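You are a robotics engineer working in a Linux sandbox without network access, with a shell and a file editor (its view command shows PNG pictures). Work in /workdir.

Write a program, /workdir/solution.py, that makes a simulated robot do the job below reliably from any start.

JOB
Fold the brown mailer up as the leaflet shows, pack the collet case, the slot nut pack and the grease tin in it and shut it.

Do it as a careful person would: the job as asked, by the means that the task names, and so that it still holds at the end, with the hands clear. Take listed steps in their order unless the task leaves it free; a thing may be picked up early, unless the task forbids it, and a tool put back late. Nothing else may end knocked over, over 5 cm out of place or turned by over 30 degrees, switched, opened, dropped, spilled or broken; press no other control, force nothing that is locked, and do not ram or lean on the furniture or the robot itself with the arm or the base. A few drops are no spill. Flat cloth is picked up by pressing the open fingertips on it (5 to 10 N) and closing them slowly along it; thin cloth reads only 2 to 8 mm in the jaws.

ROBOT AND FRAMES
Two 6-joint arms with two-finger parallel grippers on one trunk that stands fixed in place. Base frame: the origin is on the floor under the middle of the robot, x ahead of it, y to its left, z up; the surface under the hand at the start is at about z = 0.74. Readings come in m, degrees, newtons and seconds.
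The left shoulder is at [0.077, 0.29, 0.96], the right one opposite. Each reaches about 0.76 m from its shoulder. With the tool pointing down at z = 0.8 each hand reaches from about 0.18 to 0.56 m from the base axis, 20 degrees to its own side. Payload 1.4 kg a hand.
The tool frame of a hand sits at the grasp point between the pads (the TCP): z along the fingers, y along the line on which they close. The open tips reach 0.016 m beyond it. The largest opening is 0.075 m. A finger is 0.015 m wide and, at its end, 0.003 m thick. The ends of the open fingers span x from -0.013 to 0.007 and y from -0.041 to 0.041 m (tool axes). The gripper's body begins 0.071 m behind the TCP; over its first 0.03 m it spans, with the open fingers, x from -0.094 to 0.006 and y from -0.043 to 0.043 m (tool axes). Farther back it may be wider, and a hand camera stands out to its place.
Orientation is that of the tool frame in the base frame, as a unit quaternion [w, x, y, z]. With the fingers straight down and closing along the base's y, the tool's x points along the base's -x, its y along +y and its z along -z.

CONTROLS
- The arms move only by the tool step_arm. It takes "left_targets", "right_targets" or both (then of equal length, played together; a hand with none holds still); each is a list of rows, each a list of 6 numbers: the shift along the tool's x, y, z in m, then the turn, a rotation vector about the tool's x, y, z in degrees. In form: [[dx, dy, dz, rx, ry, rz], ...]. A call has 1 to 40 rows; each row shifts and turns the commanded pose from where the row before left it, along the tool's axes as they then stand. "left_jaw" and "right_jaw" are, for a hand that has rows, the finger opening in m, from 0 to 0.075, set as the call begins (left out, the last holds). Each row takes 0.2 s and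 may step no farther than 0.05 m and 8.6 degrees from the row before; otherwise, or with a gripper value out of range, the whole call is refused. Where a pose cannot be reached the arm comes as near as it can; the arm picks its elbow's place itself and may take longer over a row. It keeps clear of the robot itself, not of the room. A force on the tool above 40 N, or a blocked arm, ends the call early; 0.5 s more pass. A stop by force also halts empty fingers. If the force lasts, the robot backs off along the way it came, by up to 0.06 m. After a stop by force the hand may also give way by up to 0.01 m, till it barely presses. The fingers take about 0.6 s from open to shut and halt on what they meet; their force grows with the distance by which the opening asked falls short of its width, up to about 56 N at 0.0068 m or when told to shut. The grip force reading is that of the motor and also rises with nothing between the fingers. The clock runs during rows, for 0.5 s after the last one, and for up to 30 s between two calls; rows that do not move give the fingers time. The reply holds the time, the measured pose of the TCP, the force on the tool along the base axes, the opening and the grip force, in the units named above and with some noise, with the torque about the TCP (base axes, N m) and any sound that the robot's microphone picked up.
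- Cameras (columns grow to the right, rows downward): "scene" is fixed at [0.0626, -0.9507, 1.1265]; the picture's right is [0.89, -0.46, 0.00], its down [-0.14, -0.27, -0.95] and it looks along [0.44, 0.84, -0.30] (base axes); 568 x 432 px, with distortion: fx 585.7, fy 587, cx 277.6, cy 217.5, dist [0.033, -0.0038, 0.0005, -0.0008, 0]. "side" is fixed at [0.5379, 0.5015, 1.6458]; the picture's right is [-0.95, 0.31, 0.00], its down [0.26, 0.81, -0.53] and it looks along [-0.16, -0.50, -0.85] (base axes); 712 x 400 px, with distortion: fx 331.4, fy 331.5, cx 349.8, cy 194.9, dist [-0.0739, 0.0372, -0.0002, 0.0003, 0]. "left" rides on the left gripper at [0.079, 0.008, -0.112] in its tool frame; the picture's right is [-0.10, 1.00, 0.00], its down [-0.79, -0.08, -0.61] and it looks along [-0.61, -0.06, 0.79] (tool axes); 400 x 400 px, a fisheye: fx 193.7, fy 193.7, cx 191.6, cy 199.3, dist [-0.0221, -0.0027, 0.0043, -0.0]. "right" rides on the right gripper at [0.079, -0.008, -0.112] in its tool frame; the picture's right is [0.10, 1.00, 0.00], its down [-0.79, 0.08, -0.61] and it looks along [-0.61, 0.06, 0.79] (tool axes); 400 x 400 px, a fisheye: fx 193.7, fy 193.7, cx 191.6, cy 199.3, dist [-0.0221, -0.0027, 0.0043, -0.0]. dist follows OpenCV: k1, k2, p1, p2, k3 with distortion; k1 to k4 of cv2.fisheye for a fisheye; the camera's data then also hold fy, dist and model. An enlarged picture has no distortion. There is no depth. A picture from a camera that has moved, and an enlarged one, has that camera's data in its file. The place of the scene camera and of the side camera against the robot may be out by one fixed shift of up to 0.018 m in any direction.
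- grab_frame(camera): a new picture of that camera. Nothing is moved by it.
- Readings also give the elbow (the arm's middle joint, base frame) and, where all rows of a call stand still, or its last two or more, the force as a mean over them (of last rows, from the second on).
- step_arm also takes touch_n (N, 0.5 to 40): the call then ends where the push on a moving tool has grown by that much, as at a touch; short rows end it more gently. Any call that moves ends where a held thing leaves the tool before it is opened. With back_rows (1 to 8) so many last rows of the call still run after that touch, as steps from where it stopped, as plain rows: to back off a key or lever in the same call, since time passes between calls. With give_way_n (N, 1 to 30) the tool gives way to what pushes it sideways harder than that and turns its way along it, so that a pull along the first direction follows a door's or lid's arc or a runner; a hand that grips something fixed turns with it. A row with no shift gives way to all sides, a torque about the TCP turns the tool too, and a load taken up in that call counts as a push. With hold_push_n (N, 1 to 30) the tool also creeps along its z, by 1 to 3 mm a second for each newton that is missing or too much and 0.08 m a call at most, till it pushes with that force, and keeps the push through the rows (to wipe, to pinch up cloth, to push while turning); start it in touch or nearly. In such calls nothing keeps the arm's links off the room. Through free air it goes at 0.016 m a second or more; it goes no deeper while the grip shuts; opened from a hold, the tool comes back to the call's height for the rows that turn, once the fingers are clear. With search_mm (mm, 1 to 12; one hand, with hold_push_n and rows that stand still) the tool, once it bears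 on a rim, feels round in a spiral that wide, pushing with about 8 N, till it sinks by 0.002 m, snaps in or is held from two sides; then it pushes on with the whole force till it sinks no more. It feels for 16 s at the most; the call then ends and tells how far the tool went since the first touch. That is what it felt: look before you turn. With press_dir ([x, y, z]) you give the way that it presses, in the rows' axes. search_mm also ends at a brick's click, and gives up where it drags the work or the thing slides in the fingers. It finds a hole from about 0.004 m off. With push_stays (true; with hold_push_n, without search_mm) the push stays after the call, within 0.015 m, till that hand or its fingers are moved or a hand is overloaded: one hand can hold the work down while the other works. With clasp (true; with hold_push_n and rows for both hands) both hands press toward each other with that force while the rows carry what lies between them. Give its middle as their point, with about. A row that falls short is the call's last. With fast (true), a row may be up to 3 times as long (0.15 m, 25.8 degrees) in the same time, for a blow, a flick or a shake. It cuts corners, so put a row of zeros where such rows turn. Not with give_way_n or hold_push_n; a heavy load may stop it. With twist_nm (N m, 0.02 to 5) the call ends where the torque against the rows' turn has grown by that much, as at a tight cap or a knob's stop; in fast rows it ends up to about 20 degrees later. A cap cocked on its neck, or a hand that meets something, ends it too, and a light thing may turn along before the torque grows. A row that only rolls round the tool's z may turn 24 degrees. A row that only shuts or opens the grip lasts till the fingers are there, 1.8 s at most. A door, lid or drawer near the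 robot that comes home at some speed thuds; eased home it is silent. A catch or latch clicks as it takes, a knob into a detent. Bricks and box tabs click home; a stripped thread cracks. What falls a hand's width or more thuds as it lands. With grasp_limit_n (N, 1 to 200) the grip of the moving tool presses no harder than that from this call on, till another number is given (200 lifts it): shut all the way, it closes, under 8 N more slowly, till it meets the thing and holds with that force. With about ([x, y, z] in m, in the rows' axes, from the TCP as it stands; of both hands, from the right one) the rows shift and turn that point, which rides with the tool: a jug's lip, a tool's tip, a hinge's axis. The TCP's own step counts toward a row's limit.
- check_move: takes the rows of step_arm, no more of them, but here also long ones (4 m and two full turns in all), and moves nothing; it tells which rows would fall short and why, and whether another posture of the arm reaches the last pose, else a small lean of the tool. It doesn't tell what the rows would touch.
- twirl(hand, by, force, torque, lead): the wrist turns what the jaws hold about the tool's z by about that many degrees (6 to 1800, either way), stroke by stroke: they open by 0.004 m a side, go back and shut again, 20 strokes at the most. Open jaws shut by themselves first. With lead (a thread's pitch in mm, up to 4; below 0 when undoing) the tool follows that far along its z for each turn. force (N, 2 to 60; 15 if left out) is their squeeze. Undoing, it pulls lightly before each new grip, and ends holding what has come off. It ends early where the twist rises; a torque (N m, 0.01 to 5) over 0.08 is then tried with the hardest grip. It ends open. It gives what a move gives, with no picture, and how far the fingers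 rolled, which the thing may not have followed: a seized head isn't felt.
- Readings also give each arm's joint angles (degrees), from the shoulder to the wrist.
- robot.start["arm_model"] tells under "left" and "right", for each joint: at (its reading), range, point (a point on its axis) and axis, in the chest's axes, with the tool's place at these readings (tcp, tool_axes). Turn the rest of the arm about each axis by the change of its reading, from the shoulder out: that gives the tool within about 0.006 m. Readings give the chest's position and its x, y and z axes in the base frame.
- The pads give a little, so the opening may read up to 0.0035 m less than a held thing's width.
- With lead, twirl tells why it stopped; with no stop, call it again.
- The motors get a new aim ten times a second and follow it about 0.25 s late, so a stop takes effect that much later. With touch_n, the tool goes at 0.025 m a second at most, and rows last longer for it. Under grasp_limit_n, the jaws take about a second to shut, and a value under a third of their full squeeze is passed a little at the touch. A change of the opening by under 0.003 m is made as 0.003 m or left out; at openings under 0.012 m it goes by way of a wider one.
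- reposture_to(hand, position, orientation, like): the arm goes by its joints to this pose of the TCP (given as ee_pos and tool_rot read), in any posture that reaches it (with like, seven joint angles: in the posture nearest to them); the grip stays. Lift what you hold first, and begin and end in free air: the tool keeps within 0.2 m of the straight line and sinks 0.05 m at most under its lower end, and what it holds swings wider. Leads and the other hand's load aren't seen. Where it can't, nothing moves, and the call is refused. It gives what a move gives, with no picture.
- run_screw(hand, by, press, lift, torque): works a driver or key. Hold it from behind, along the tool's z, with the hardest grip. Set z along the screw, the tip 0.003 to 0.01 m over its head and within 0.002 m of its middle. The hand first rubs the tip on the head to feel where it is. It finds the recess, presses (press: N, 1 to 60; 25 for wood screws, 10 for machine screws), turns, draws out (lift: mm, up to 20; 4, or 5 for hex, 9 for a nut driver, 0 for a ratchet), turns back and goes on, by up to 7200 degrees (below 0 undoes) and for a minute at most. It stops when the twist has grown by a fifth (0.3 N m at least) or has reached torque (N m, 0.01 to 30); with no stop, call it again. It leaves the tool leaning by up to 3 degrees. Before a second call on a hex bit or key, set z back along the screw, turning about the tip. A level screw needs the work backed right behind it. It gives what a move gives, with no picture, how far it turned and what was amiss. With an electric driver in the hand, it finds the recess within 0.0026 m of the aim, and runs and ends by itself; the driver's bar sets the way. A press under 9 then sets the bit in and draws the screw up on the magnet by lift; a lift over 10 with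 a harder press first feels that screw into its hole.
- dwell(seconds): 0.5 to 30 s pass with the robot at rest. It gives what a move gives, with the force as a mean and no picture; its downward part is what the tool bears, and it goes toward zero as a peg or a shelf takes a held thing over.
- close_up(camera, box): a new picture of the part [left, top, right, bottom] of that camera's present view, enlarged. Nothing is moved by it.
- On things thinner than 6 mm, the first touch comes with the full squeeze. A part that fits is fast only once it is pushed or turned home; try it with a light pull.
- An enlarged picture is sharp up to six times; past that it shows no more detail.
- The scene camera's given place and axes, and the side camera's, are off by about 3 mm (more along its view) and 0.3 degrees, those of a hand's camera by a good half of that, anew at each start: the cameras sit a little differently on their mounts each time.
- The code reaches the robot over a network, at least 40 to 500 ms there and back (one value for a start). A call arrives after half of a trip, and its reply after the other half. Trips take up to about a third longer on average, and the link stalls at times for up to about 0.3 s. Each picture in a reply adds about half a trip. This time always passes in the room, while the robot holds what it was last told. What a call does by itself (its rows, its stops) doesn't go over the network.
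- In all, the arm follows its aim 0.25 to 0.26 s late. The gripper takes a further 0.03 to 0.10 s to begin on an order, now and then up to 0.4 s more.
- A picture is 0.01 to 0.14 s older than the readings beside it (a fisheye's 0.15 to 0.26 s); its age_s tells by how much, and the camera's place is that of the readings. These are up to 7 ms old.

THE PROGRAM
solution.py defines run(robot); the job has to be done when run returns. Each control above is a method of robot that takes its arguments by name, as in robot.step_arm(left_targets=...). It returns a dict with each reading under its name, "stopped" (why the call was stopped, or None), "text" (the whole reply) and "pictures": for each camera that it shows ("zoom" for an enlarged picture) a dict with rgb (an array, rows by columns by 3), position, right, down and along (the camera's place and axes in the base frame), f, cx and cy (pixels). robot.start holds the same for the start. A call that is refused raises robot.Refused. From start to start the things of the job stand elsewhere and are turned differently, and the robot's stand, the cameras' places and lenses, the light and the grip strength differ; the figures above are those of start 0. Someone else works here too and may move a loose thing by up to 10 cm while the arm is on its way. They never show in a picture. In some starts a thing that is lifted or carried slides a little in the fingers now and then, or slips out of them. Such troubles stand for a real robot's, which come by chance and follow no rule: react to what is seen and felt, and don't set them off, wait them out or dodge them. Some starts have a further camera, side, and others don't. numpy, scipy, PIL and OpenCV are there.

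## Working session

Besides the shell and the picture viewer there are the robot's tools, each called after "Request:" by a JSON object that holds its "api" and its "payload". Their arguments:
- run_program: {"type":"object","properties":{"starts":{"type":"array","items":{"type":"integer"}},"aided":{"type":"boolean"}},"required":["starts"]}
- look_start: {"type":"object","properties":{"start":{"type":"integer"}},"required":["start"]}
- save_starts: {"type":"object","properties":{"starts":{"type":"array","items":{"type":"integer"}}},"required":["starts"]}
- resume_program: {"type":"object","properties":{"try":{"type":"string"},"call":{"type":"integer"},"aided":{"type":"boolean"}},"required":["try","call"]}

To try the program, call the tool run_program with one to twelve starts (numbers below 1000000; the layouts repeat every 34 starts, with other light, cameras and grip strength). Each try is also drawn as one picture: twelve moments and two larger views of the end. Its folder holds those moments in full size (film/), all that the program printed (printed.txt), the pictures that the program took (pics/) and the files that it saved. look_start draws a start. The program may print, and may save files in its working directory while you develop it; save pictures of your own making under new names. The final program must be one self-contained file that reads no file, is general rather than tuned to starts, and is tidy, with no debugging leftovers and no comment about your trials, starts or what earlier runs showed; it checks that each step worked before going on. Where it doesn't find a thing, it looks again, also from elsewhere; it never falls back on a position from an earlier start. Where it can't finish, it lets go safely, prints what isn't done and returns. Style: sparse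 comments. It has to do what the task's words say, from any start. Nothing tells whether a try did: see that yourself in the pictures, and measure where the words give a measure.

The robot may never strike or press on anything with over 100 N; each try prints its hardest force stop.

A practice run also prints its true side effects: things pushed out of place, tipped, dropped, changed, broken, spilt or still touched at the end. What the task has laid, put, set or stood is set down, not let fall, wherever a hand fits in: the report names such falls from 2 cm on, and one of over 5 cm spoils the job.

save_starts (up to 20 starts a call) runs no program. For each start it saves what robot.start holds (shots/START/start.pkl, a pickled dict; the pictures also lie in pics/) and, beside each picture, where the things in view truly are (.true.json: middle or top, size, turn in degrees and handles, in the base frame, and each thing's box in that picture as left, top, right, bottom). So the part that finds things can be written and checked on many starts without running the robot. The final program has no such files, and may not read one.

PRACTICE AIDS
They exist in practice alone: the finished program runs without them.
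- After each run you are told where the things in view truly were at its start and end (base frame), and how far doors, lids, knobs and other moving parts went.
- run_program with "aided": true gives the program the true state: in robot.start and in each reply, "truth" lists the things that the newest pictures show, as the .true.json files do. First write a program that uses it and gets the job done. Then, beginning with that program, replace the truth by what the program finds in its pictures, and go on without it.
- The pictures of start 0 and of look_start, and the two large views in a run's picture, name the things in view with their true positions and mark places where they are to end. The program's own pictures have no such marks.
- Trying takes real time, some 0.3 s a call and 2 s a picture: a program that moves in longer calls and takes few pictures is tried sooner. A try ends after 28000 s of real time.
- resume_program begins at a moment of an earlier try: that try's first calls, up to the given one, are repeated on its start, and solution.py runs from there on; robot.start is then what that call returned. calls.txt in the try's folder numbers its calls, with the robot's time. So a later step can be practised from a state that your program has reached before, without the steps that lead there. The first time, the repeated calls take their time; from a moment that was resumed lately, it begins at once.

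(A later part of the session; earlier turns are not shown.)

```bash
cd /workdir && for s in 39 49 8; do echo "## $s"; sed -n '/saved e/,$p' runs/075_start$s/log.txt | grep -v -E "prise (touch|edge)" | cut -c1-150 | head -48; done
```

```text
## 39
== saved e at call 187 t=450
drag touch [np.float64(-2.1), np.float64(-1.6)]
drag end [array([-3.3,  0.2, -1.6]), array([-2. ,  0.5, -0.6])]
[193] drag [[-204, 0], [204, 0]] (3, 3) [379.4  22.3 -86.5] -> [372.   30.5 -90. ] | 376,28 y-91.0 t0 back=74
[196] seen [372.5  31.1 -90.5] err [-3.5  3.1  0.5] 
[200] hold -24 3 11 at [-25  -1  -1] F [  0   1 -11] w0.0 | 376,28 y-90.7 t0 wingL=2
[205] prised 61 r49/54 at [-173   -5   43] F [ 3  0 -1] w52.2 | 376,28 y-91.1 t0 lid=-0 outerR=7 topR=37 innerR=17
[206] let go | 376,28 y-91.1 t0 outerR=0 topR=14 innerR=4
[212] under at [-188   -3    4] F [ 0  0 -1] w32.0 | 376,28 y-91.0 t0 
[213] scooped | 376,28 y-91.0 t0 outerR=17
[220] (90, 38, 17, 12, 38, 44, 3, 28, 0) at [-59  -4  83] F [ 1  0 -1] w43.8 | 376,28 y-91.0 t0 front=82 feR=90 beR=94 outerR=90 topR=41 innerR=17
[223] hooked at [-98  19 116] F [ 1 -1  0] w75.0 | 376,28 y-91.2 t0 back=89 lid=1 wingL=5 beR=90
[227] (90, 88, 58, 0, 36, 44, 3, 42, 1) at [-51  -3  53] F [  1  14 -25] w43.8 | 376,28 y-91.2 t0 front=83 topR=78 innerR=19
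rolling a side wall in: the right hand is not where it was sent
[237] seen [371.2  33.4 -91.2] err [-3.8  2.4  0.5] beL=80/83 topR=47/-0 innerR=7/58
[242] hold -24 3 11 at [-25   0   0] F [  1   0 -11] w0.0 | 375,31 y-91.7 t0 back=80 wingL=4 feR=85 beR=83 outerR=52
[248] (90, 38, 17, 12, 38, 44, 3, 28, 0) at [-51  -4  69] F [ 1  5 -9] w43.4 | 375,31 y-91.8 t0 feR=88 beR=87 outerR=82 topR=82 innerR=9
[251] hooked at [-99  17 114] F [ 2 -1  0] w75.0 | 375,31 y-91.7 t0 back=89 wingL=6 beR=89 outerR=80 topR=88
[255] (90, 88, 58, 0, 36, 44, 3, 42, 1) at [-48  -4  54] F [  1  15 -27] w43.5 | 375,31 y-91.5 t0 innerR=12
rolling a side wall in: the right hand is not where it was sent
[265] seen [370.8  35.8 -92.1] err [-3.2  1.8  0.6] beL=80/84 topR=54/6 innerR=8/61
[270] hold -24 3 11 at [-26  -2   0] F [  1   0 -13] w0.0 | 374,34 y-92.7 t0 back=79 wingL=3 feR=85 beR=83 outerR=52
[276] (90, 38, 17, 12, 38, 44, 3, 28, 0) at [-48  -4  70] F [ -2   3 -10] w43.5 | 374,33 y-92.8 t0 feR=88 beR=87 outerR=82 topR=82 innerR=10
[279] hooked at [-100   18  113] F [ 1 -1  0] w74.4 | 374,33 y-92.5 t0 back=88 lid=3 wingL=7 outerR=80 topR=88
[283] (90, 88, 58, 0, 36, 44, 3, 42, 1) at [-46  -5  55] F [  0  15 -27] w43.7 | 375,33 y-92.9 t0 innerR=12
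rolling a side wall in: the right hand is not where it was sent
[294] seen [370.9  36.4 -91.9] err [-4.1  3.4  0.6] beL=80/84 topR=54/3 innerR=7/62
[299] hold -24 3 11 at [-26   0  -1] F [  1   1 -12] w0.0 | 375,33 y-92.4 t0 back=80 lid=1 wingL=4 feR=85 beR=83 outerR=52
[305] (90, 38, 17, 12, 38, 44, 3, 28, 0) at [-47  -4  70] F [-1  4 -9] w43.4 | 375,33 y-92.5 t0 feR=88 beR=88 outerR=84 topR=84
[308] hooked at [-99  18 113] F [ 1 -2  1] w74.7 | 375,33 y-92.4 t0 back=88 lid=3 wingL=7 outerR=81 topR=88
rolling a side wall in: the right hand is not where it was sent
[321] seen [366.8  41.1 -95.5] err [-3.2  3.1  0.5] beL=80/84 topL=0/-3 topR=54/2 innerR=8/65
FAILED Trouble('rolling a side wall in failed') [('fold_sides', 1548), ('attempt', 902)]
[321]  | 370,38 y-96.0 t0 back=79 lid=1 wingL=4 beR=83 outerR=52 topR=54 innerR=8
## 49
== saved e at call 171 t=459
[176] hold -24 3 11 at [-23   0   0] F [  1   0 -11] w0.0 | 396,32 y-86.4 t0 
[181] prised 48 r51/54 at [-184   -2   38] F [4 0 0] w52.5 | 396,32 y-86.4 t0 topR=28 innerR=15
[182] let go | 396,32 y-86.4 t0 topR=10 innerR=2
[187] under at [-193   -1    2] F [0 0 0] w32.1 | 396,32 y-86.4 t0 
[188] scooped | 396,32 y-86.4 t0 outerR=19
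[195] (90, 38, 17, 12, 38, 44, 3, 28, 0) at [-69  -4  77] F [ 1  2 -2] w43.8 | 396,32 y-86.3 t0 front=82 feR=93 beR=92 outerR=91 topR=40 innerR=13
[198] hooked at [-96  19 114] F [ 1 -2  0] w75.0 | 396,33 y-86.1 t0 back=87 wingL=8 feR=90 beR=90 topR=41 innerR=12
[202] (90, 88, 58, 0, 36, 44, 3, 42, 1) at [-64  -5  20] F [ 0  2 -2] w43.8 | 396,33 y-86.3 t0 front=84 topR=88 innerR=61
[203] near at [-82   1  18] F [ 1  1 -1] w34.2 | 396,29 y-83.9 t0 wingL=6 topR=89 innerR=59
[204] shut at [-86   2  20] F [-1  0  0] w8.7 | 397,38 y-84.5 t0 lid=2 wingL=8 topR=70 innerR=110
[206] slid 5.0 at [-93 -13   2] F [  0   1 -11] w9.3 | 394,30 y-84.5 t0 wingL=5 topR=72 innerR=108
[212] press (60, 0) at [-95   5  61] F [ 0  0 -1] w0.0 | 394,29 y-84.5 t0 outerR=90 innerR=106
[213] press (58, 5) at [-95   2  56] F [ 0  0 -6] w0.0 | 394,29 y-84.4 t0 topR=78 innerR=102
[214] press (58, 12) at [-95  -1  54] F [ -1  -2 -10] w0.0 | 394,29 y-84.4 t0 topR=80 innerR=99
  [215] text: heard: click, click
[215] press (57, 20) at [-96  -4  50] F [  0   0 -20] w0.0 | 394,29 y-84.5 t1 front=88
[217] out | 394,29 y-84.5 t0 
[222] seen [385.   21.7 -86.2] err [-9.  -7.3 -1.8] beL=81/77
[228] wall held at [-88   2  13] F [ -1   0 -12] w8.7 | 394,32 y-84.5 t0 
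[233] prised 54 r53/54 at [-182   -3   43] F [ 5  0 -4] w52.2 | 394,32 y-84.8 t0 topL=22 innerL=32
[234] let go | 394,32 y-84.5 t0 topL=6 innerL=11
[239] under at [-189   -2    3] F [1 0 1] w31.8 | 394,32 y-84.8 t0 
[240] scooped | 394,32 y-84.7 t0 outerL=17 topL=7
[247] (90, 38, 17, 12, 38, 44, 3, 28, 0) at [-58  -5  83] F [ 0  0 -4] w43.8 | 394,32 y-84.8 t0 feL=90 beL=90 outerL=90 topL=29 innerL=33
[251] (90, 88, 58, 0, 36, 44, 3, 42, 1) at [-51  15  54] F [  0  10 -24] w44.1 | 394,32 y-84.8 t0 topL=67 innerL=30
rolling a side wall in: the left hand is not where it was sent
  [256] text: right hand short: row 9 (row 9: the arm would meet the other arm; short by 0.008 m and 0.0 degrees)
[262] seen [384.5  24.9 -86.6] err [-10.5  -7.1  -1.8] beL=85/77 topL=39/2 innerL=17/53
[268] wall held at [-89   1  11] F [ 0 -1 -8] w8.7 | 395,33 y-85.1 t0 lid=1 innerL=17 innerR=100
[274] (90, 38, 17, 12, 38, 44, 3, 28, 0) at [-71  -6  58] F [ 2  2 -6] w44.1 | 395,33 y-84.8 t0 feL=85 beL=85 outerL=49 topL=95 innerL=21
[278] (90, 88, 58, 0, 36, 44, 3, 42, 1) at [-91  -5  16] F [ 4  0 -2] w44.4 | 395,33 y-84.9 t0 feL=81 beL=82 outerL=2 topL=104 innerL=23
rolling a side wall in: the left hand is not where it was sent
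[289] seen [385.4  25.4 -86.8] err [-9.6 -7.6 -1.9] beL=82/78 topL=62/41 innerL=17/41
[295] wall held at [-87   2  13] F [ -1  -1 -11] w8.7 | 395,37 y-85.5 t0 back=88
[300] prised 61 r42/54 at [-170   -1   37] F [ 4 -1  3] w51.6 | 395,37 y-85.4 t2 feL=86 beL=87 outerL=62 topL=62 innerL=17
[301] let go | 395,37 y-85.3 t0 outerL=26
[304] under at [-189   -3    4] F [ 1 -1  0] w32.1 | 395,37 y-85.3 t0 beL=82
[305] scooped | 395,37 y-85.3 t0 
[312] (90, 38, 17, 12, 38, 44, 3, 28, 0) at [-66 -12  73] F [ 1  0 -1] w44.1 | 395,37 y-85.3 t0 
[316] (90, 88, 58, 0, 36, 44, 3, 42, 1) at [-76 -13  12] F [ 1  0 -1] w44.1 | 395,37 y-85.4 t0 outerL=19 topL=59
[317] near at [-84  -1  14] F [ 1  1 -1] w33.9 | 395,37 y-85.4 t0 
[318] shut at [-91   0  17] F [-1 -1  3] w2.7 | 394,35 y-85.3 t1 feL=90
[320] slid 4.0 at [-92  -4   7] F [-1 -2 -7] w3.0 | 394,35 y-85.0 t0 front=92 beL=79
[325] press (60, 0) at [-85   3  61] F [ 0  0 -1] w0.0 | 394,35 y-85.0 t0 feL=85 beL=77 outerL=15
[326] press (58, 5) at [-96 -10  44] F [ 0 -1 -1] w0.0 | 394,35 y-85.0 t0 
[327] press (58, 12) at [-96 -11  43] F [ 0 -2 -6] w0.0 | 394,35 y-85.0 t0 feL=84
[328] press (57, 20) at [-136  -70    3] F [1 0 0] w0.0 | 394,35 y-85.0 t0 
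## 8
== saved e at call 229 t=541
drag touch [np.float64(-0.3), np.float64(-0.8)]
drag end [array([-5.8,  0.7, -0.3]), array([-0.3, -1.5, -0.3])]
[235] drag [[-204, 0], [204, 0]] (3, 3) [369.  135.2 -86.5] -> [367. 135. -90.] | 357,135 y-89.0 t0 back=73 wingR=1
[238] seen [362.  132.4 -89.2] err [ 5.  -2.6  0. ] tuck=0/-3 feL=89/79 beL=70/65 beR=79/69
[243] hold -24 3 11 at [-25   3   1] F [  2   1 -14] w0.0 | 357,135 y-89.2 t0 
[248] prised 54 r53/54 at [-182   -2   43] F [ 5  1 -2] w52.2 | 357,135 y-88.9 t0 topR=32 innerR=17
[249] let go | 357,135 y-89.0 t0 topR=11 innerR=2
[255] under at [-192   -4    4] F [1 1 0] w32.0 | 358,135 y-89.0 t0 
[256] scooped | 358,135 y-89.0 t0 outerR=19 topR=13 innerR=4
[263] (90, 38, 17, 12, 38, 44, 3, 28, 0) at [-60  -4  85] F [ 2  1 -2] w43.8 | 358,135 y-89.2 t0 front=82 feR=90 beR=94 outerR=90 topR=38 innerR=16
[266] hooked at [-97  16 113] F [-1 -1  0] w74.9 | 357,136 y-88.2 t0 back=89 lid=2 wingL=8 beR=90 topR=40 innerR=14
[270] (90, 88, 58, 0, 36, 44, 3, 42, 1) at [-61  -3  26] F [ 0  2 -2] w43.8 | 356,136 y-87.6 t0 front=83 topR=85 innerR=57
[271] near at [-82  -1  23] F [ 2  1 -2] w34.2 | 356,131 y-86.9 t0 wingL=6 topR=88
[272] shut at [-85   0  24] F [-2  0  0] w8.6 | 357,140 y-86.9 t0 wingL=7 topR=70 innerR=110
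  [274] stopped: stopped in row 13 (right hand): the force on the tool passed its limit at 40 N (the readings are from after th
[274] slid 3.2 at [-93  -7   6] F [  0   1 -12] w10.6 | 355,131 y-86.9 t0 wingL=5 topR=73 innerR=106
[281] press (60, 0) at [-98   2  59] F [ 0  0 -1] w0.0 | 356,130 y-86.3 t0 
[282] press (58, 5) at [-98   1  58] F [ 0  0 -8] w0.0 | 356,130 y-86.3 t0 topR=76 innerR=103
[283] press (58, 12) at [-99   0  56] F [  0   0 -12] w0.0 | 356,130 y-86.3 t0 topR=78 innerR=101
  [284] text: right hand short: row 1 (row 1: the arm would meet the robot's body; short by 0.005 m and 1.0 degrees)
[284] press (57, 20) at [-99   0  55] F [  0   0 -14] w0.0 | 356,130 y-86.3 t0 
rolling a side wall in: the tabs do not go into their slots
[294] seen [359.4 128.2 -86.3] err [ 4.4 -1.8 -0.3] beL=69/65 beR=89/70 outerR=90/82 topR=80/71 innerR=99/46
drag touch [np.float64(-0.3), np.float64(-1.1)]
drag end [array([-9.6, -4.4, -0.1]), array([ 3.5, -2.2, -0.7])]
[300] drag [[-204, 0], [204, 0]] (3, 3) [359.4 128.2 -86.3] -> [367. 135. -90.] | 369,134 y-87.6 t0 back=88 lid=0 wingL=4 topR=80 innerR=99
[303] seen [373.8 132.  -88.1] err [ 4.8 -2.  -0.5] lid=0/-3 beL=69/65 beR=89/70 outerR=90/83 topR=80/70 innerR=99/46
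  [308] text: the left forearm leant on something, up to 6 N
[308] hold -24 3 11 at [-28  12   1] F [  1  -1 -10] w0.0 | 370,130 y-89.2 t0 
  [312] text: heard: click, click
[313] (90, 38, 17, 12, 38, 44, 3, 28, 0) at [-43  -4  58] F [-4 -1  0] w44.2 | 370,130 y-89.0 t0 front=87
[316] hooked at [-99  13 112] F [ 0 -1  0] w74.9 | 368,121 y-88.5 t18 feL=72
[320] (90, 88, 58, 0, 36, 44, 3, 42, 1) at [-60  -6  26] F [-1  2 -3] w44.2 | 369,115 y-88.7 t25 outerL=-2 topR=81
[321] near at [-78   2  20] F [ 0  0 -1] w34.2 | 359,111 y-80.7 t0 
[322] shut at [-92   2  21] F [-1 -1  1] w2.6 | 359,111 y-80.7 t0 
[324] slid 0.1 at [-100  -11    3] F [-1  0 -9] w2.2 | 354,105 y-77.6 t0 
[329] press (60, 0) at [-101    3   63] F [0 0 0] w0.0 | 352,97 y-73.9 t0 
[330] press (58, 5) at [-112   -8   42] F [ 0  0 -1] w0.0 | 352,97 y-73.9 t0 
[331] press (58, 12) at [-124  -26   21] F [-1  0 -2] w0.0 | 351,94 y-73.9 t0 
[332] press (57, 20) at [-136  -39    5] F [-1 -1 -6] w0.0 | 346,81 y-79.5 t3 lid=3 topR=80
rolling a side wall in: the tabs do not go into their slots
[342] seen [349.2  77.  -79.3] err [ 4.2 -2.  -0.1] feR=90/81 beR=90/82 outerR=90/83 topR=80/66 innerR=99/54
drag touch [np.float64(-0.6), np.float64(-0.9)]
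drag end [array([-20.7, -18.7,   0.4]), array([ 9. , 22.6,  4.3])]
[348] drag [[-204, 0], [204, 0]] (3, 3) [349.2  77.  -79.3] -> [367. 135. -90.] | 384,129 y-83.8 t0 lid=-1 wingL=28 outerL=1 innerL=1
[351] seen [388.  127.  -84.3] err [ 4.  -2.  -0.5] tuck=0/-5 beL=69/63 topL=1/-5 feR=90/81 beR=90/82 outerR=90/85 topR=80/68 innerR=99/48
drag touch [np.float64(-0.3), np.float64(-1.1)]
```

```bash
cd /workdir && grep -h "hold -45 162" runs/075_*/log.txt | cut -c1-90; grep -h "hold -30 15" runs/075_*/log.txt | cut -c1-90; echo; sed -n '/saved a/,/saved b/p' runs/075_start35/log.txt | grep -v -E "prise (touch|edge)" | cut -c1-140; for s in 23 34 35 39 45 49 54 8; do echo "## $s"; grep -E "drag \[" -B1 runs/075_start$s/log.txt | grep -v '^--' | sed 's/array//g; s/drag end//' | paste - - | sed -E 's/ +/ /g' | awk -F'\t' '{print $2}' | cut -c1-120; done
```

```text
[145] hold -45 162 14 at [-48 157  -4] F [  1   2 -17] w0.0 | 388,30 y-90.3 t0 wingR=1
[122] hold -45 162 14 at [-48 157  -4] F [  1   0 -17] w0.0 | 379,48 y-87.3 t0 wingR=1
[86] hold -45 162 14 at [-49 156  -5] F [ -1   0 -13] w0.0 | 386,35 y-91.2 t0 back=0 wingR
[114] hold -45 162 14 at [-49 159  -4] F [  2   1 -16] w0.0 | 386,30 y-90.5 t0 
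[139] hold -45 162 14 at [-49 158  -3] F [  0   1 -15] w0.0 | 392,39 y-91.9 t0 wingR=1
[99] hold -45 162 14 at [-48 156  -6] F [  0   0 -16] w0.0 | 399,43 y-88.8 t0 wingR=1
[94] hold -45 162 14 at [-47 156  -4] F [  1   1 -14] w0.0 | 395,37 y-90.5 t0 wingR=1
[131] hold -45 162 14 at [-49 158  -2] F [  2   0 -17] w0.0 | 374,73 y-90.5 t0 wingR=1
[107] hold -30 15 16 at [-31   7  -3] F [  2   1 -18] w0.0 | 394,31 y-90.4 t0 
[83] hold -30 15 16 at [-32  10  -3] F [  0   0 -20] w0.0 | 378,49 y-86.8 t0 
[49] hold -30 15 16 at [-36  11  -3] F [  2   1 -17] w0.0 | 385,36 y-91.6 t0 
[81] hold -30 15 16 at [-33  10  -3] F [  2   1 -19] w0.0 | 390,31 y-90.0 t0 
[114] hold -30 15 16 at [-33  10  -3] F [  3   1 -20] w0.0 | 388,39 y-90.4 t0 
[74] hold -30 15 16 at [-32  10  -4] F [ -1  -2 -14] w0.0 | 397,44 y-88.1 t0 
[69] hold -30 15 16 at [-33   8  -3] F [  0  -1 -16] w0.0 | 391,37 y-89.2 t0 
[99] hold -30 15 16 at [-35  13  -2] F [  1   0 -16] w0.0 | 371,73 y-88.8 t0 

== saved a at call 46 t=99
[49] hold -30 15 16 at [-36  11  -3] F [  2   1 -17] w0.0 | 385,36 y-91.6 t0 
[54] prised 55 r42/50 at [-114  -66   34] F [0 0 0] w75.0 | 385,36 y-91.6 t0 feL=9
[55] let go | 385,36 y-91.6 t0 
[60] shut at [-109  -77   15] F [0 0 0] w2.0 | 385,36 y-91.6 t0 feL=36
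[61] over at [-116  -44   12] F [ 3  9 -2] w2.6 | 387,36 y-90.9 t2 front=138 back=2 feL=-2 feR=-8 beR=1 outerR=1
  [64] stopped: stopped in row 1 (right hand): the force on the tool passed its limit at 40 N (the readings are from after the
raising the front wall: stopped in row 1 (right hand): the force on the tool passed its limit at 40 N (the readings are from after the stop)
[73] seen [380.8  38.  -90.7] err [-5.2  3.   0.3] 
== saved f at call 73 t=174
  [76] stopped: stopped in row 16 (right hand): the arm was blocked (hand on something outside); the commanded pose is now the
raising the back wall: stopped in row 16 (right hand): the arm was blocked (hand on something outside); the commanded pose is now the measur
[83] seen [379.8  37.5 -90.8] err [-6.2  2.5  0.3] 
[86] hold -45 162 14 at [-49 156  -5] F [ -1   0 -13] w0.0 | 386,35 y-91.2 t0 back=0 wingR=1
[91] prised 25 r39/44 at [-117  163   17] F [ 7 -1  0] w75.0 | 386,35 y-91.2 t0 wingL=24
[92] let go | 386,35 y-91.2 t0 wingL=7
[100] shut at [-105  161   16] F [ 3  0 -1] w2.0 | 386,35 y-91.2 t0 wingL=32
[104] hold -50 0 14 at [-55  -4  -2] F [  0   0 -14] w0.0 | 384,31 y-91.5 t0 front=82 feR=-1
[105] up at [-104   58  108] F [ 1 -2 -1] w2.0 | 384,30 y-91.7 t2 back=82 lid=5 wingL=6 beR=-1
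[107] over at [-94 -44  67] F [ 1  2 -7] w2.0 | 370,15 y-87.6 t0 back=137 lid=7 feL=5 beL=-2 wingL=-6 outerR=0
[111] out | 384,21 y-89.6 t0 back=80 lid=1 wingL=-2
[114] seen [378.3  24.  -89.7] err [-5.7  3.  -0.1] 
== saved b at call 114 t=276
## 23
[65] drag [[128, -96], [-104, 197]] [26, 14] [557. 50.8 112.7] -> [454. 79.7 178.2] | 520,16 y124.3 t0 
[74] drag [[50, -107], [-40, 257]] [26, 26] [515.8 22.3 124.9] -> [415.2 106.4 210.6] | 473,32 y151.5 t0 
[83] drag [[-50, -107], [40, 257]] [14, 26] [469.1 38.2 152.3] -> [375.5 59.3 237.3] | 488,70 y161.0 t0 
[92] drag [[-50, -107], [-40, 257]] [14, 26] [483.2 75.7 161.7] -> [413.6 111.5 215.9] | 420,112 y-147.8 t0 
[101] drag [[-204, 0], [140, 76]] [14, 3] [ 414.6 116.9 -147.2] -> [385. 35. -90.] | 394,31 y-90.4 t0 beR=1
[139] drag [[-204, 0], [204, 0]] (3, 3) [394.2 38. -91.9] -> [385. 35. -90.] | 388,30 y-90.4 t0 front=83 feL=3 feR=-1
## 34
[43] drag [[40, 257], [-50, -107]] [14, 14] [491.4 58.8 40. ] -> [424. 23. -28.4] | 400,97 y-0.7 t0 
[68] drag [[-104, 197], [128, -96]] [14, 26] [407.2 82.2 -3.2] -> [383.1 38.8 -76.7] | 465,-41 y-35.9 t0 
[77] drag [[-140, 76], [204, 0]] [3, 26] [465.9 -58.3 -38.1] -> [385. 35. -90.] | 378,49 y-86.7 t0 beL=1
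[201] drag [[-204, 0], [204, 0]] (3, 3) [383.9 17.7 -86.3] -> [382. 30.5 -90. ] | 375,45 y-87.4 t0 back=75
## 35
[43] drag [[-140, 76], [140, 76]] [3, 3] [340.1 -18.7 -65.9] -> [376. 35. -90.] | 385,36 y-91.6 t0 
[120] drag [[-204, 0], [204, 0]] (3, 3) [378.3 24. -89.7] -> [377. 51.4 -90. ] | 389,47 y-89.6 t0 back=74 lid=0
## 39
[75] drag [[-204, 0], [204, 0]] [3, 3] [308.2 105.1 -84.5] -> [382. 35. -90.] | 390,31 y-90.0 t0 
[107] drag [[-204, 0], [204, 0]] (3, 3) [390. 33.7 -90.9] -> [382. 35. -90.] | 386,30 y-90.2 t0 wingR=1
[193] drag [[-204, 0], [204, 0]] (3, 3) [379.4 22.3 -86.5] -> [372. 30.5 -90. ] | 376,28 y-91.0 t0 back=74
## 45
[47] drag [[-40, 257], [50, -107]] [26, 14] [488.6 -16. 3.2] -> [418.8 8.1 -56.7] | 497,-44 y-5.0 t0 
[56] drag [[-104, 197], [128, -96]] [26, 26] [503. -47.4 -5.5] -> [406.5 19.1 -77. ] | 505,-49 y-9.1 t0 
[65] drag [[-128, 96], [128, -96]] [3, 26] [511.1 -51.5 -9.3] -> [408.1 18.8 -77.6] | 488,-51 y-10.3 t0 
[74] drag [[-40, 257], [-50, -107]] [26, 3] [494.4 -54. -10.5] -> [445.5 -23.7 -43.6] | 441,-21 y-43.6 t0 
[92] drag [[-140, 76], [204, 0]] [3, 26] [448.4 -23.6 -44. ] -> [395. 35. -90.] | 388,39 y-90.2 t0 beL=1
## 49
[41] drag [[-128, 96], [-50, -107]] [3, 3] [ 406.5 -101.7 20.9] -> [380.3 -7.1 -63.9] | 407,3 y-56.2 t0 
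[68] drag [[-204, 0], [204, 0]] [3, 3] [397. -5.1 -57.8] -> [385. 35. -90.] | 397,44 y-88.1 t0 
## 54
[63] drag [[-204, 0], [204, 0]] [3, 3] [ 386.2 -174.1 -45.8] -> [385. 35. -90.] | 391,37 y-89.0 t0 
## 8
[57] drag [[-50, -107], [-40, 257]] [3, 26] [323.2 162.6 170.7] -> [340.9 125.1 223.7] | 332,126 y-138.4 t0 
[66] drag [[-204, 0], [140, 76]] [14, 3] [ 336.9 123.8 -138.9] -> [376. 70. -90.] | 278,70 y-123.5 t0 
[75] drag [[-140, 76], [140, 76]] [3, 3] [ 282.6 67.7 -124. ] -> [376. 70. -90.] | 371,73 y-88.8 t0 
[165] drag [[-204, 0], [204, 0]] (3, 3) [374. 55.4 -90.2] -> [367. 135. -90.] | 370,132 y-87.8 t0 back=74 lid=-1 wingL=3
[174] drag [[-204, 0], [204, 0]] (3, 3) [374.4 128.8 -88.1] -> [367. 135. -90.] | 371,139 y-89.8 t0 back=68
[183] drag [[-204, 0], [204, 0]] (3, 3) [375.7 136.1 -90.2] -> [367. 135. -90.] | 363,138 y-89.5 t0 back=67 wingR=-2
[235] drag [[-204, 0], [204, 0]] (3, 3) [369. 135.2 -86.5] -> [367. 135. -90.] | 357,135 y-89.0 t0 back=73 wingR=1
[300] drag [[-204, 0], [204, 0]] (3, 3) [359.4 128.2 -86.3] -> [367. 135. -90.] | 369,134 y-87.6 t0 back=88 lid=0 wingL=
[348] drag [[-204, 0], [204, 0]] (3, 3) [349.2 77. -79.3] -> [367. 135. -90.] | 384,129 y-83.8 t0 lid=-1 wingL=28 outerL
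[357] drag [[-204, 0], [204, 0]] (3, 3) [388. 127. -84.3] -> [367. 135. -90.] | 382,131 y-85.3 t0 wingL=29
[366] drag [[-204, 0], [204, 0]] (3, 3) [385.4 129.3 -86. ] -> [367. 135. -90.] | 384,131 y-84.9 t0 
```

```bash
cd /workdir && grep -h -E "slid|press \(|click" runs/075_start{23,34,35,45,54}/log.txt | cut -c1-110; grep -h -E "ear at" -A1 runs/075_start8/log.txt | cut -c1-110; grep -E "^\[[0-9]+\] out" runs/075_*/log.txt | grep -o -E "(fe|be)[LR]=[6-9][0-9]" | tr '\n' ' '
```

```text
  [253] text: heard: click, click
[253] slid 2.9 at [-93  -9   3] F [ 0  0 -9] w9.2 | 382,18 y-87.6 t0 front=88 topR=80 innerR=100
  [320] text: heard: click, click
[320] slid 1.4 at [-91 -11   3] F [-1 -1 -7] w9.6 | 392,25 y-86.0 t0 topL=83 innerL=97
  [240] text: heard: click, click
[240] slid 2.5 at [-93 -10   3] F [  0   2 -13] w9.7 | 372,43 y-86.5 t0 front=88 topR=81 innerR=99
[280] slid 52.6 at [-88   3  20] F [  0   4 -22] w8.4 | 374,40 y-86.6 t0 topL=72 innerL=108
[286] press (60, 0) at [-91   3  60] F [ 1  1 -4] w0.0 | 374,40 y-86.6 t0 topL=79 innerL=100
  [287] text: heard: click, click
[287] press (58, 5) at [-91   3  59] F [  1   3 -11] w0.0 | 374,40 y-86.6 t0 
[204] slid 2.0 at [-93  -7   3] F [  0   0 -10] w9.5 | 386,44 y-88.2 t0 topR=80 innerR=101
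[209] press (60, 0) at [-93   4  59] F [ 0  0 -1] w0.0 | 386,43 y-88.2 t0 
  [210] text: heard: click, click
[210] press (58, 5) at [-93   3  57] F [ 0  0 -6] w0.0 | 386,43 y-88.2 t0 front=88 topR=81 innerR=98
  [251] text: heard: click, click
[251] slid 1.9 at [-89 -10   3] F [-1 -2 -7] w9.5 | 387,41 y-88.5 t0 topL=84 innerL=96
sliding the mailer: the right hand is not where it was sent
  [247] text: heard: click, click
[247] slid 5.2 at [-91  -6   3] F [-2 -1 -9] w9.5 | 388,26 y-87.5 t0 front=88 topR=82 innerR=99
[286] slid 5.3 at [-90  -1   8] F [-1 -2 -8] w3.0 | 388,24 y-86.9 t0 front=92
[293] press (60, 0) at [-92   2  58] F [ 0  0 -1] w0.0 | 388,24 y-87.1 t0 feL=83 beL=74
[294] press (58, 5) at [-101  -13   40] F [ 0  0 -1] w0.0 | 388,24 y-87.1 t0 
[295] press (58, 12) at [-115  -39   19] F [ 0  0 -1] w0.0 | 388,24 y-87.2 t0 
[296] press (57, 20) at [-131  -66    1] F [-1  0 -5] w0.0 | 388,24 y-87.2 t0 
  [364] text: heard: click, click
[364] slid 2.0 at [-89  -5   5] F [-2 -1 -7] w9.7 | 391,23 y-88.2 t0 back=89 topL=84 innerL=97
  [199] text: heard: click, click
[199] slid 7.8 at [-85  -1  15] F [  0   1 -12] w9.3 | 395,26 y-86.3 t0 front=88 topR=80 innerR=100
  [241] text: heard: click, click
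[241] slid 1.6 at [-90 -12   4] F [-1 -1 -9] w9.6 | 395,22 y-86.3 t0 front=89 topL=83 innerL=98
[193] ear at [-62  26  17] F [1 2 0] w0.0 | 363,138 y-89.5 t0 back=53 beL=119
[195] out | 363,138 y-89.5 t0 back=60 beL=70
[199] ear at [-63 -35  14] F [ 1 -1  0] w0.0 | 363,138 y-89.5 t0 front=77 feL=150
[201] out | 363,138 y-89.6 t0 feL=89 wingL=1
--
[211] ear at [-64  32  24] F [1 1 0] w0.0 | 364,138 y-89.6 t0 back=72 beR=133
[213] out | 364,138 y-89.5 t0 back=70 beR=80
[216] ear at [-63 -33  18] F [ 2  0 -1] w0.0 | 364,138 y-89.5 t0 feR=144
[218] out | 364,138 y-89.6 t0 feR=85
--
[271] near at [-82  -1  23] F [ 2  1 -2] w34.2 | 356,131 y-86.9 t0 wingL=6 topR=88
[272] shut at [-85   0  24] F [-2  0  0] w8.6 | 357,140 y-86.9 t0 wingL=7 topR=70 innerR=110
--
[321] near at [-78   2  20] F [ 0  0 -1] w34.2 | 359,111 y-80.7 t0 
[322] shut at [-92   2  21] F [-1 -1  1] w2.6 | 359,111 y-80.7 t0 
--
[386] near at [-82   0  18] F [0 0 0] w33.9 | 358,87 y-64.1 t1 lid=0
[387] shut at [-90   0  20] F [-1 -1  1] w1.9 | 358,87 y-64.3 t0 
beL=83 feL=84 beR=83 feR=84 beL=81 feL=83 beR=82 feR=85 beL=82 feL=84 beR=79 feR=84 beL=80 feL=85 beR=83 feR=85 beL=80 feL=83 beR=84 feR=84 beL=82 feL=85 beR=83 feR=84 beL=81 feL=85 beR=82 feR=86 beL=70 feL=89 beR=80 feR=85 
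```

```bash
cd /workdir && ls && wc -l src/* && cat dev/b.sh && cat dev/aid.py && cat dev/x4.py
```

```text
__pycache__
dev
pics
runs
shots
solution.py
src
start0
tmp
  141 src/a_geom.py
   49 src/b_model.py
  215 src/c_robot.py
  316 src/d_vision.py
  181 src/e_job.py
  305 src/f_move.py
  344 src/g_fold.py
   38 src/h_pack.py
   88 src/i_close.py
 1677 total
#!/bin/bash
cd /workdir; cat src/*.py dev/aid.py "$@" > solution.py; python3 -m py_compile solution.py && echo ok


# ---------------------------------------------------------------- practice aids
import pickle, json, time
np.set_printoptions(precision=1, suppress=True, linewidth=200)
SHORT = {'front wall': 'front', 'back wall': 'back', 'lid': 'lid', 'tuck flap': 'tuck'}
for _w, _e in (('left', 'L'), ('right', 'R')):
    SHORT.update({f'{_w} front ear': 'front ear' + _e, f'{_w} back ear': 'back ear' + _e, f'{_w} lid wing': 'wing' + _e,
                  f'{_w} outer wall': 'outer' + _e, f'{_w} wall top': 'top' + _e, f'{_w} inner wall': 'inner' + _e})
def true_state(reading):
    th = {t['name']: t for t in reading.get('truth', [])}; m = th.get('brown mailer')
    ang = {SHORT[n[13:]]: t['now'] for n, t in th.items() if 'now' in t and n[13:] in SHORT}
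    if m is None: return None, None, ang, th
    c = A(m['centre']) * 1000 - TABLE; yaw = m['yaw']; fr = panel_frames(ang); num = 0
    for n, t in th.items():
        k = SHORT.get(n[13:])
        if k and 'pivot' in t and k[:3] in ('out', 'top') and (k[0] == 'o' or 'outer' + k[-1] in ang):
            R, s = fr[k]; l = R @ [*PANELS[k][1], 0] + s; d = A(t['pivot']) * 1000 - TABLE - c
            num += complex(d[0], d[1]) * complex(l[0], l[1]).conjugate()
    if abs(num) > 1e4: yaw = yaw + np.clip(wrap(np.degrees(np.angle(num)) - yaw), -.5, .5)
    B = Rz(yaw); loc = lambda n, k: (A(th['brown mailer ' + n][k]) * 1000 - TABLE - A([c[0], c[1], 0])) @ B
    for w, sg in (('back', 1), ('front', -1)):
        for e in ('left', 'right'):
            if w not in ang and f'brown mailer {e} {w} ear' in th:
                a = A(th[f'brown mailer {e} {w} ear']['axis']) @ B * (1 if e == 'left' else -1); ang[w] = np.degrees(np.arctan2(a[2] * sg, a[1]))
    for e in ('left', 'right'):
        if f'brown mailer {e} lid wing' in th:
            a = A(th[f'brown mailer {e} lid wing']['axis']) @ B * (1 if e == 'left' else -1); tot = np.degrees(np.arctan2(a[2], a[1]))
            if 'back' in ang and 'lid' not in ang: ang['lid'] = wrap(tot - ang['back'])
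            if 'lid' in ang and 'back' not in ang: ang['back'] = wrap(tot - ang['lid'])
    return c, yaw, dict(sorted(ang.items(), key=lambda i: NAMES.index(i[0]))), th
def tell(job, tag='', arm=None, at=TIP, last={}):
    c, yaw, ang, th = true_state(job.rig.reading); s = ''
    if arm is not None: s = f' at {job.local(arm, A(at, float)).round().astype(int)} F {(-arm.force @ job.axes * [arm.side, 1, 1]).round().astype(int)} w{arm.width:.1f}'
    print(f'[{job.rig.n}] {tag}{s} |', '' if c is None else f'{c[0]:.0f},{c[1]:.0f} y{yaw:.1f} t{th["brown mailer"]["tilt"]}',
          ' '.join(f"{k.replace('front ear', 'fe').replace('back ear', 'be')}={v:.0f}" for k, v in ang.items() if abs(v - last.get(k, 0)) > 1.2)); last.update({k: v for k, v in ang.items() if abs(v - last.get(k, 0)) > 1.2})
def see(job):
    c, yaw, ang, th = true_state(job.rig.reading)
    if c is not None: job.centre, job.axes = A([c[0], c[1], 0]), Rz(yaw)
    job.angles.update(ang)
    for t in job.things:
        if t.name in th: t.place, t.yaw = (A(th[t.name]['centre']) * 1000 - TABLE) * [1, 1, 0], th[t.name]['yaw']
def where(job):
    c, yaw, ang, th = true_state(job.rig.reading); c, B = (job.centre, job.axes) if c is None else (c * [1, 1, 0], Rz(yaw))
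    return {t.name[:4]: ((((A(th[t.name]['centre']) * 1000 - TABLE) - c) @ B).round().astype(int).tolist(), th[t.name]['tilt']) for t in job.things if t.name in th}
_call = Rig.call
def _counted(self, control, **k):
    r = _call(self, control, **k); self.n += 1
    if r.get('stopped'): print(f'  [{self.n}] stopped:', r['stopped'][:110])
    odd = [l for l in r.get('text', '').split('\n') if l.strip() and not l.startswith(('t:', 'left_', 'right_', 'chest', 'left joints allow', 'right joints allow', 'truth', 'stops so far'))]
    if odd and control not in ('close_up', 'grab_frame') and not r.get('stopped'): print(f'  [{self.n}] text:', ' / '.join(odd).replace('out of reach, approached as far as the arm can', 'short')[:200])
    snd = [l for l in r.get('text', '').split('\n') if re.search('click|sound|thud|hear', l)]
    if snd and r.get('stopped'): print(f'  [{self.n}] SOUND', snd[0][:100])
    self.bad += bool(r.get('stopped') or 'out of reach' in r.get('text', ''))
    if self.bad > 14: raise SystemExit
    return r
Rig.call = _counted; Rig.n = 0; Rig.bad = 0
def snap(job, cam='scene', P=(0, 30, 50), half=170, name=None):
    c = job.cams.get(cam) or job.cams['scene']; cam = cam if cam in job.cams else 'scene'
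    d = (job.centre + job.axes @ A(P, float) + TABLE) / 1000 - c['position']; z = d @ c['along']
    x = d @ c['right'] / z * c['f'] + c['cx']; y = d @ c['down'] / z * c['f'] + c['cy']; r = half / 1000 / z * c['f']; H, W = c['rgb'].shape[:2]
    im = job.rig.call('close_up', camera=cam, box=[int(max(0, x - r)), int(max(0, y - r * .75)), int(min(W, x + r)), int(min(H, y + r * .75))])['pictures']['zoom']['rgb']
    job.snaps.append(cv2.putText(cv2.resize(im, (480, 360), interpolation=cv2.INTER_AREA), f'{job.rig.n} {name or ""}', (4, 16), 0, .55, (255, 255, 0), 1))
    S = job.snaps + [job.snaps[0] * 0] * (-len(job.snaps) % 3)
    cv2.imwrite('snaps.png', np.vstack([np.hstack(S[i:i + 3]) for i in range(0, len(S), 3)])[..., ::-1])
def save(job, tag):
    d = dict(arms=[a.__dict__ for a in job.arms], things=[t.__dict__ for t in job.things], bench=job.bench.__dict__, n=job.rig.n, cams=job.cams,
             rest={k: v for k, v in job.__dict__.items() if k in ('state', 'work_area', 'gauge', 'slips')})
    pickle.dump(d, open(f'state_{tag}.pkl', 'wb')); print(f'== saved {tag} at call {job.rig.n} t={job.rig.reading["t"]:.0f}')
def begin(robot, run=None, tag=None):
    st = robot.start
    if run: robot.start = pickle.load(open('/workdir/shots/9/start.pkl', 'rb'))
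    job = Closer(robot); job.snaps = []; job.gauge = np.zeros(3); job.cams = {k: v for k, v in st.get('pictures', {}).items() if k in ('scene', 'side')}
    if run:
        d = pickle.load(open(f'/workdir/runs/{run}/state_{tag}.pkl', 'rb')); job.rig.n = d['n']; job.cams = d['cams']; job.rig.reading = robot.start = st
        for o, v in zip([*job.arms, *job.things], d['arms'] + d['things']): o.__dict__.update(v)
        job.bench = Bench.__new__(Bench); job.bench.__dict__.update(d['bench']); job.__dict__.update(d['rest']); job.locate(job.state); job.locked = [a for a in job.arms if job.angles['inner' + END[a.side]] > 90]
        if 'left_ee_pos' in st:
            for a in job.arms: a.read(st)
    return job
def compare(job, tag='seen'):
    c, yaw, ang, th = true_state(job.rig.reading)
    if c is None: return print(f'[{job.rig.n}] {tag}', job.state[:3], {k: round(v) for k, v in job.angles.items() if abs(v) > 3})
    e = job.state[:3] - (*c[:2], yaw); e[2] = wrap(e[2])
    print(f'[{job.rig.n}] {tag} {job.state[:3]} err {e}', ' '.join(f"{k.replace('front ear', 'fe').replace('back ear', 'be')}={v:.0f}/{job.angles[k]:.0f}" for k, v in ang.items() if abs(v - job.angles[k]) > 3))
def spy(cls, name, after):
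    f = getattr(cls, name)
    def g(self, *a, **k):
        r = f(self, *a, **k); after(self, r, *a); return r
    setattr(cls, name, g)
def _found(job, r, t, arm=None):
    th = true_state(job.rig.reading)[3]
    if arm and t.name in th: print(f'[{job.rig.n}] {t.name[:6]} {t.place[:2]} err {t.place[:2] - A(th[t.name]["centre"][:2]) * 1000} {0 if t.round else wrap(2 * (t.yaw - th[t.name]["yaw"])) / 2:.0f}')
spy(Job, 'inspect', lambda job, r, *a: compare(job)); spy(Mover, 'find', _found)
spy(Mover, 'drag', lambda job, r, c, d, p: tell(job, f'drag {c[0][:, :2].round().astype(int).tolist()} {d} {p[0]} -> {p[-1]}'))
def zoom(job, arm, P, half, size=720):
    c = job.rig.call('grab_frame', camera=arm.name)['pictures'][arm.name]
    d = (job.centre + job.axes @ A(P, float) + TABLE) / 1000 - c['position']; x, y, z = d @ c['right'], d @ c['down'], d @ c['along']
    r = np.hypot(x, y); th = np.arctan2(r, z); u, v = c['cx'] + c['f'] * th * x / r, c['cy'] + c['f'] * th * y / r; h = half / 1000 / np.linalg.norm(d) * c['f']
    im = job.rig.call('close_up', camera=arm.name, box=[int(max(0, u - h)), int(max(0, v - h)), int(min(400, u + h)), int(min(400, v + h))])['pictures']['zoom']
    job.zooms = getattr(job, 'zooms', []) + [cv2.resize(im['rgb'], (size, size))]; cv2.imwrite('zooms.png', np.hstack(job.zooms)[..., ::-1]); return im
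STAGES = dict(s='survey', a='arrange', f='fold_front', b='fold_back', e='fold_ears', w='fold_sides', p='pack', z='shut')
def play(robot, stages='safbewpz', run=None, tag=None, fresh=True):
    import traceback
    job = begin(robot, run, tag)
    try:
        if run and fresh:
            for a in job.arms: a.reset(); a.adrift = True
            job.inspect()
        for k in stages:
            getattr(job, STAGES[k])()
            if k == 's': compare(job); print('stations', *job.stations())
            save(job, k)
    except Exception as e:
        print('FAILED', repr(e), [(f.name, f.lineno) for f in traceback.extract_tb(e.__traceback__)][1:]); tell(job)
    except SystemExit: print('too many stops')
    sys.stdout.flush(); open('log.txt', 'w').write(''.join(LOG)); _print(''.join(LOG[-3:])[-400:])
    return job
import sys, builtins, io
LOG = []; _print = builtins.print
def print(*a, **k):
    b = io.StringIO(); _print(*a, **k, file=b); LOG.append(b.getvalue()); open('log.txt', 'a').write(b.getvalue())
def run(robot): play(robot)
```

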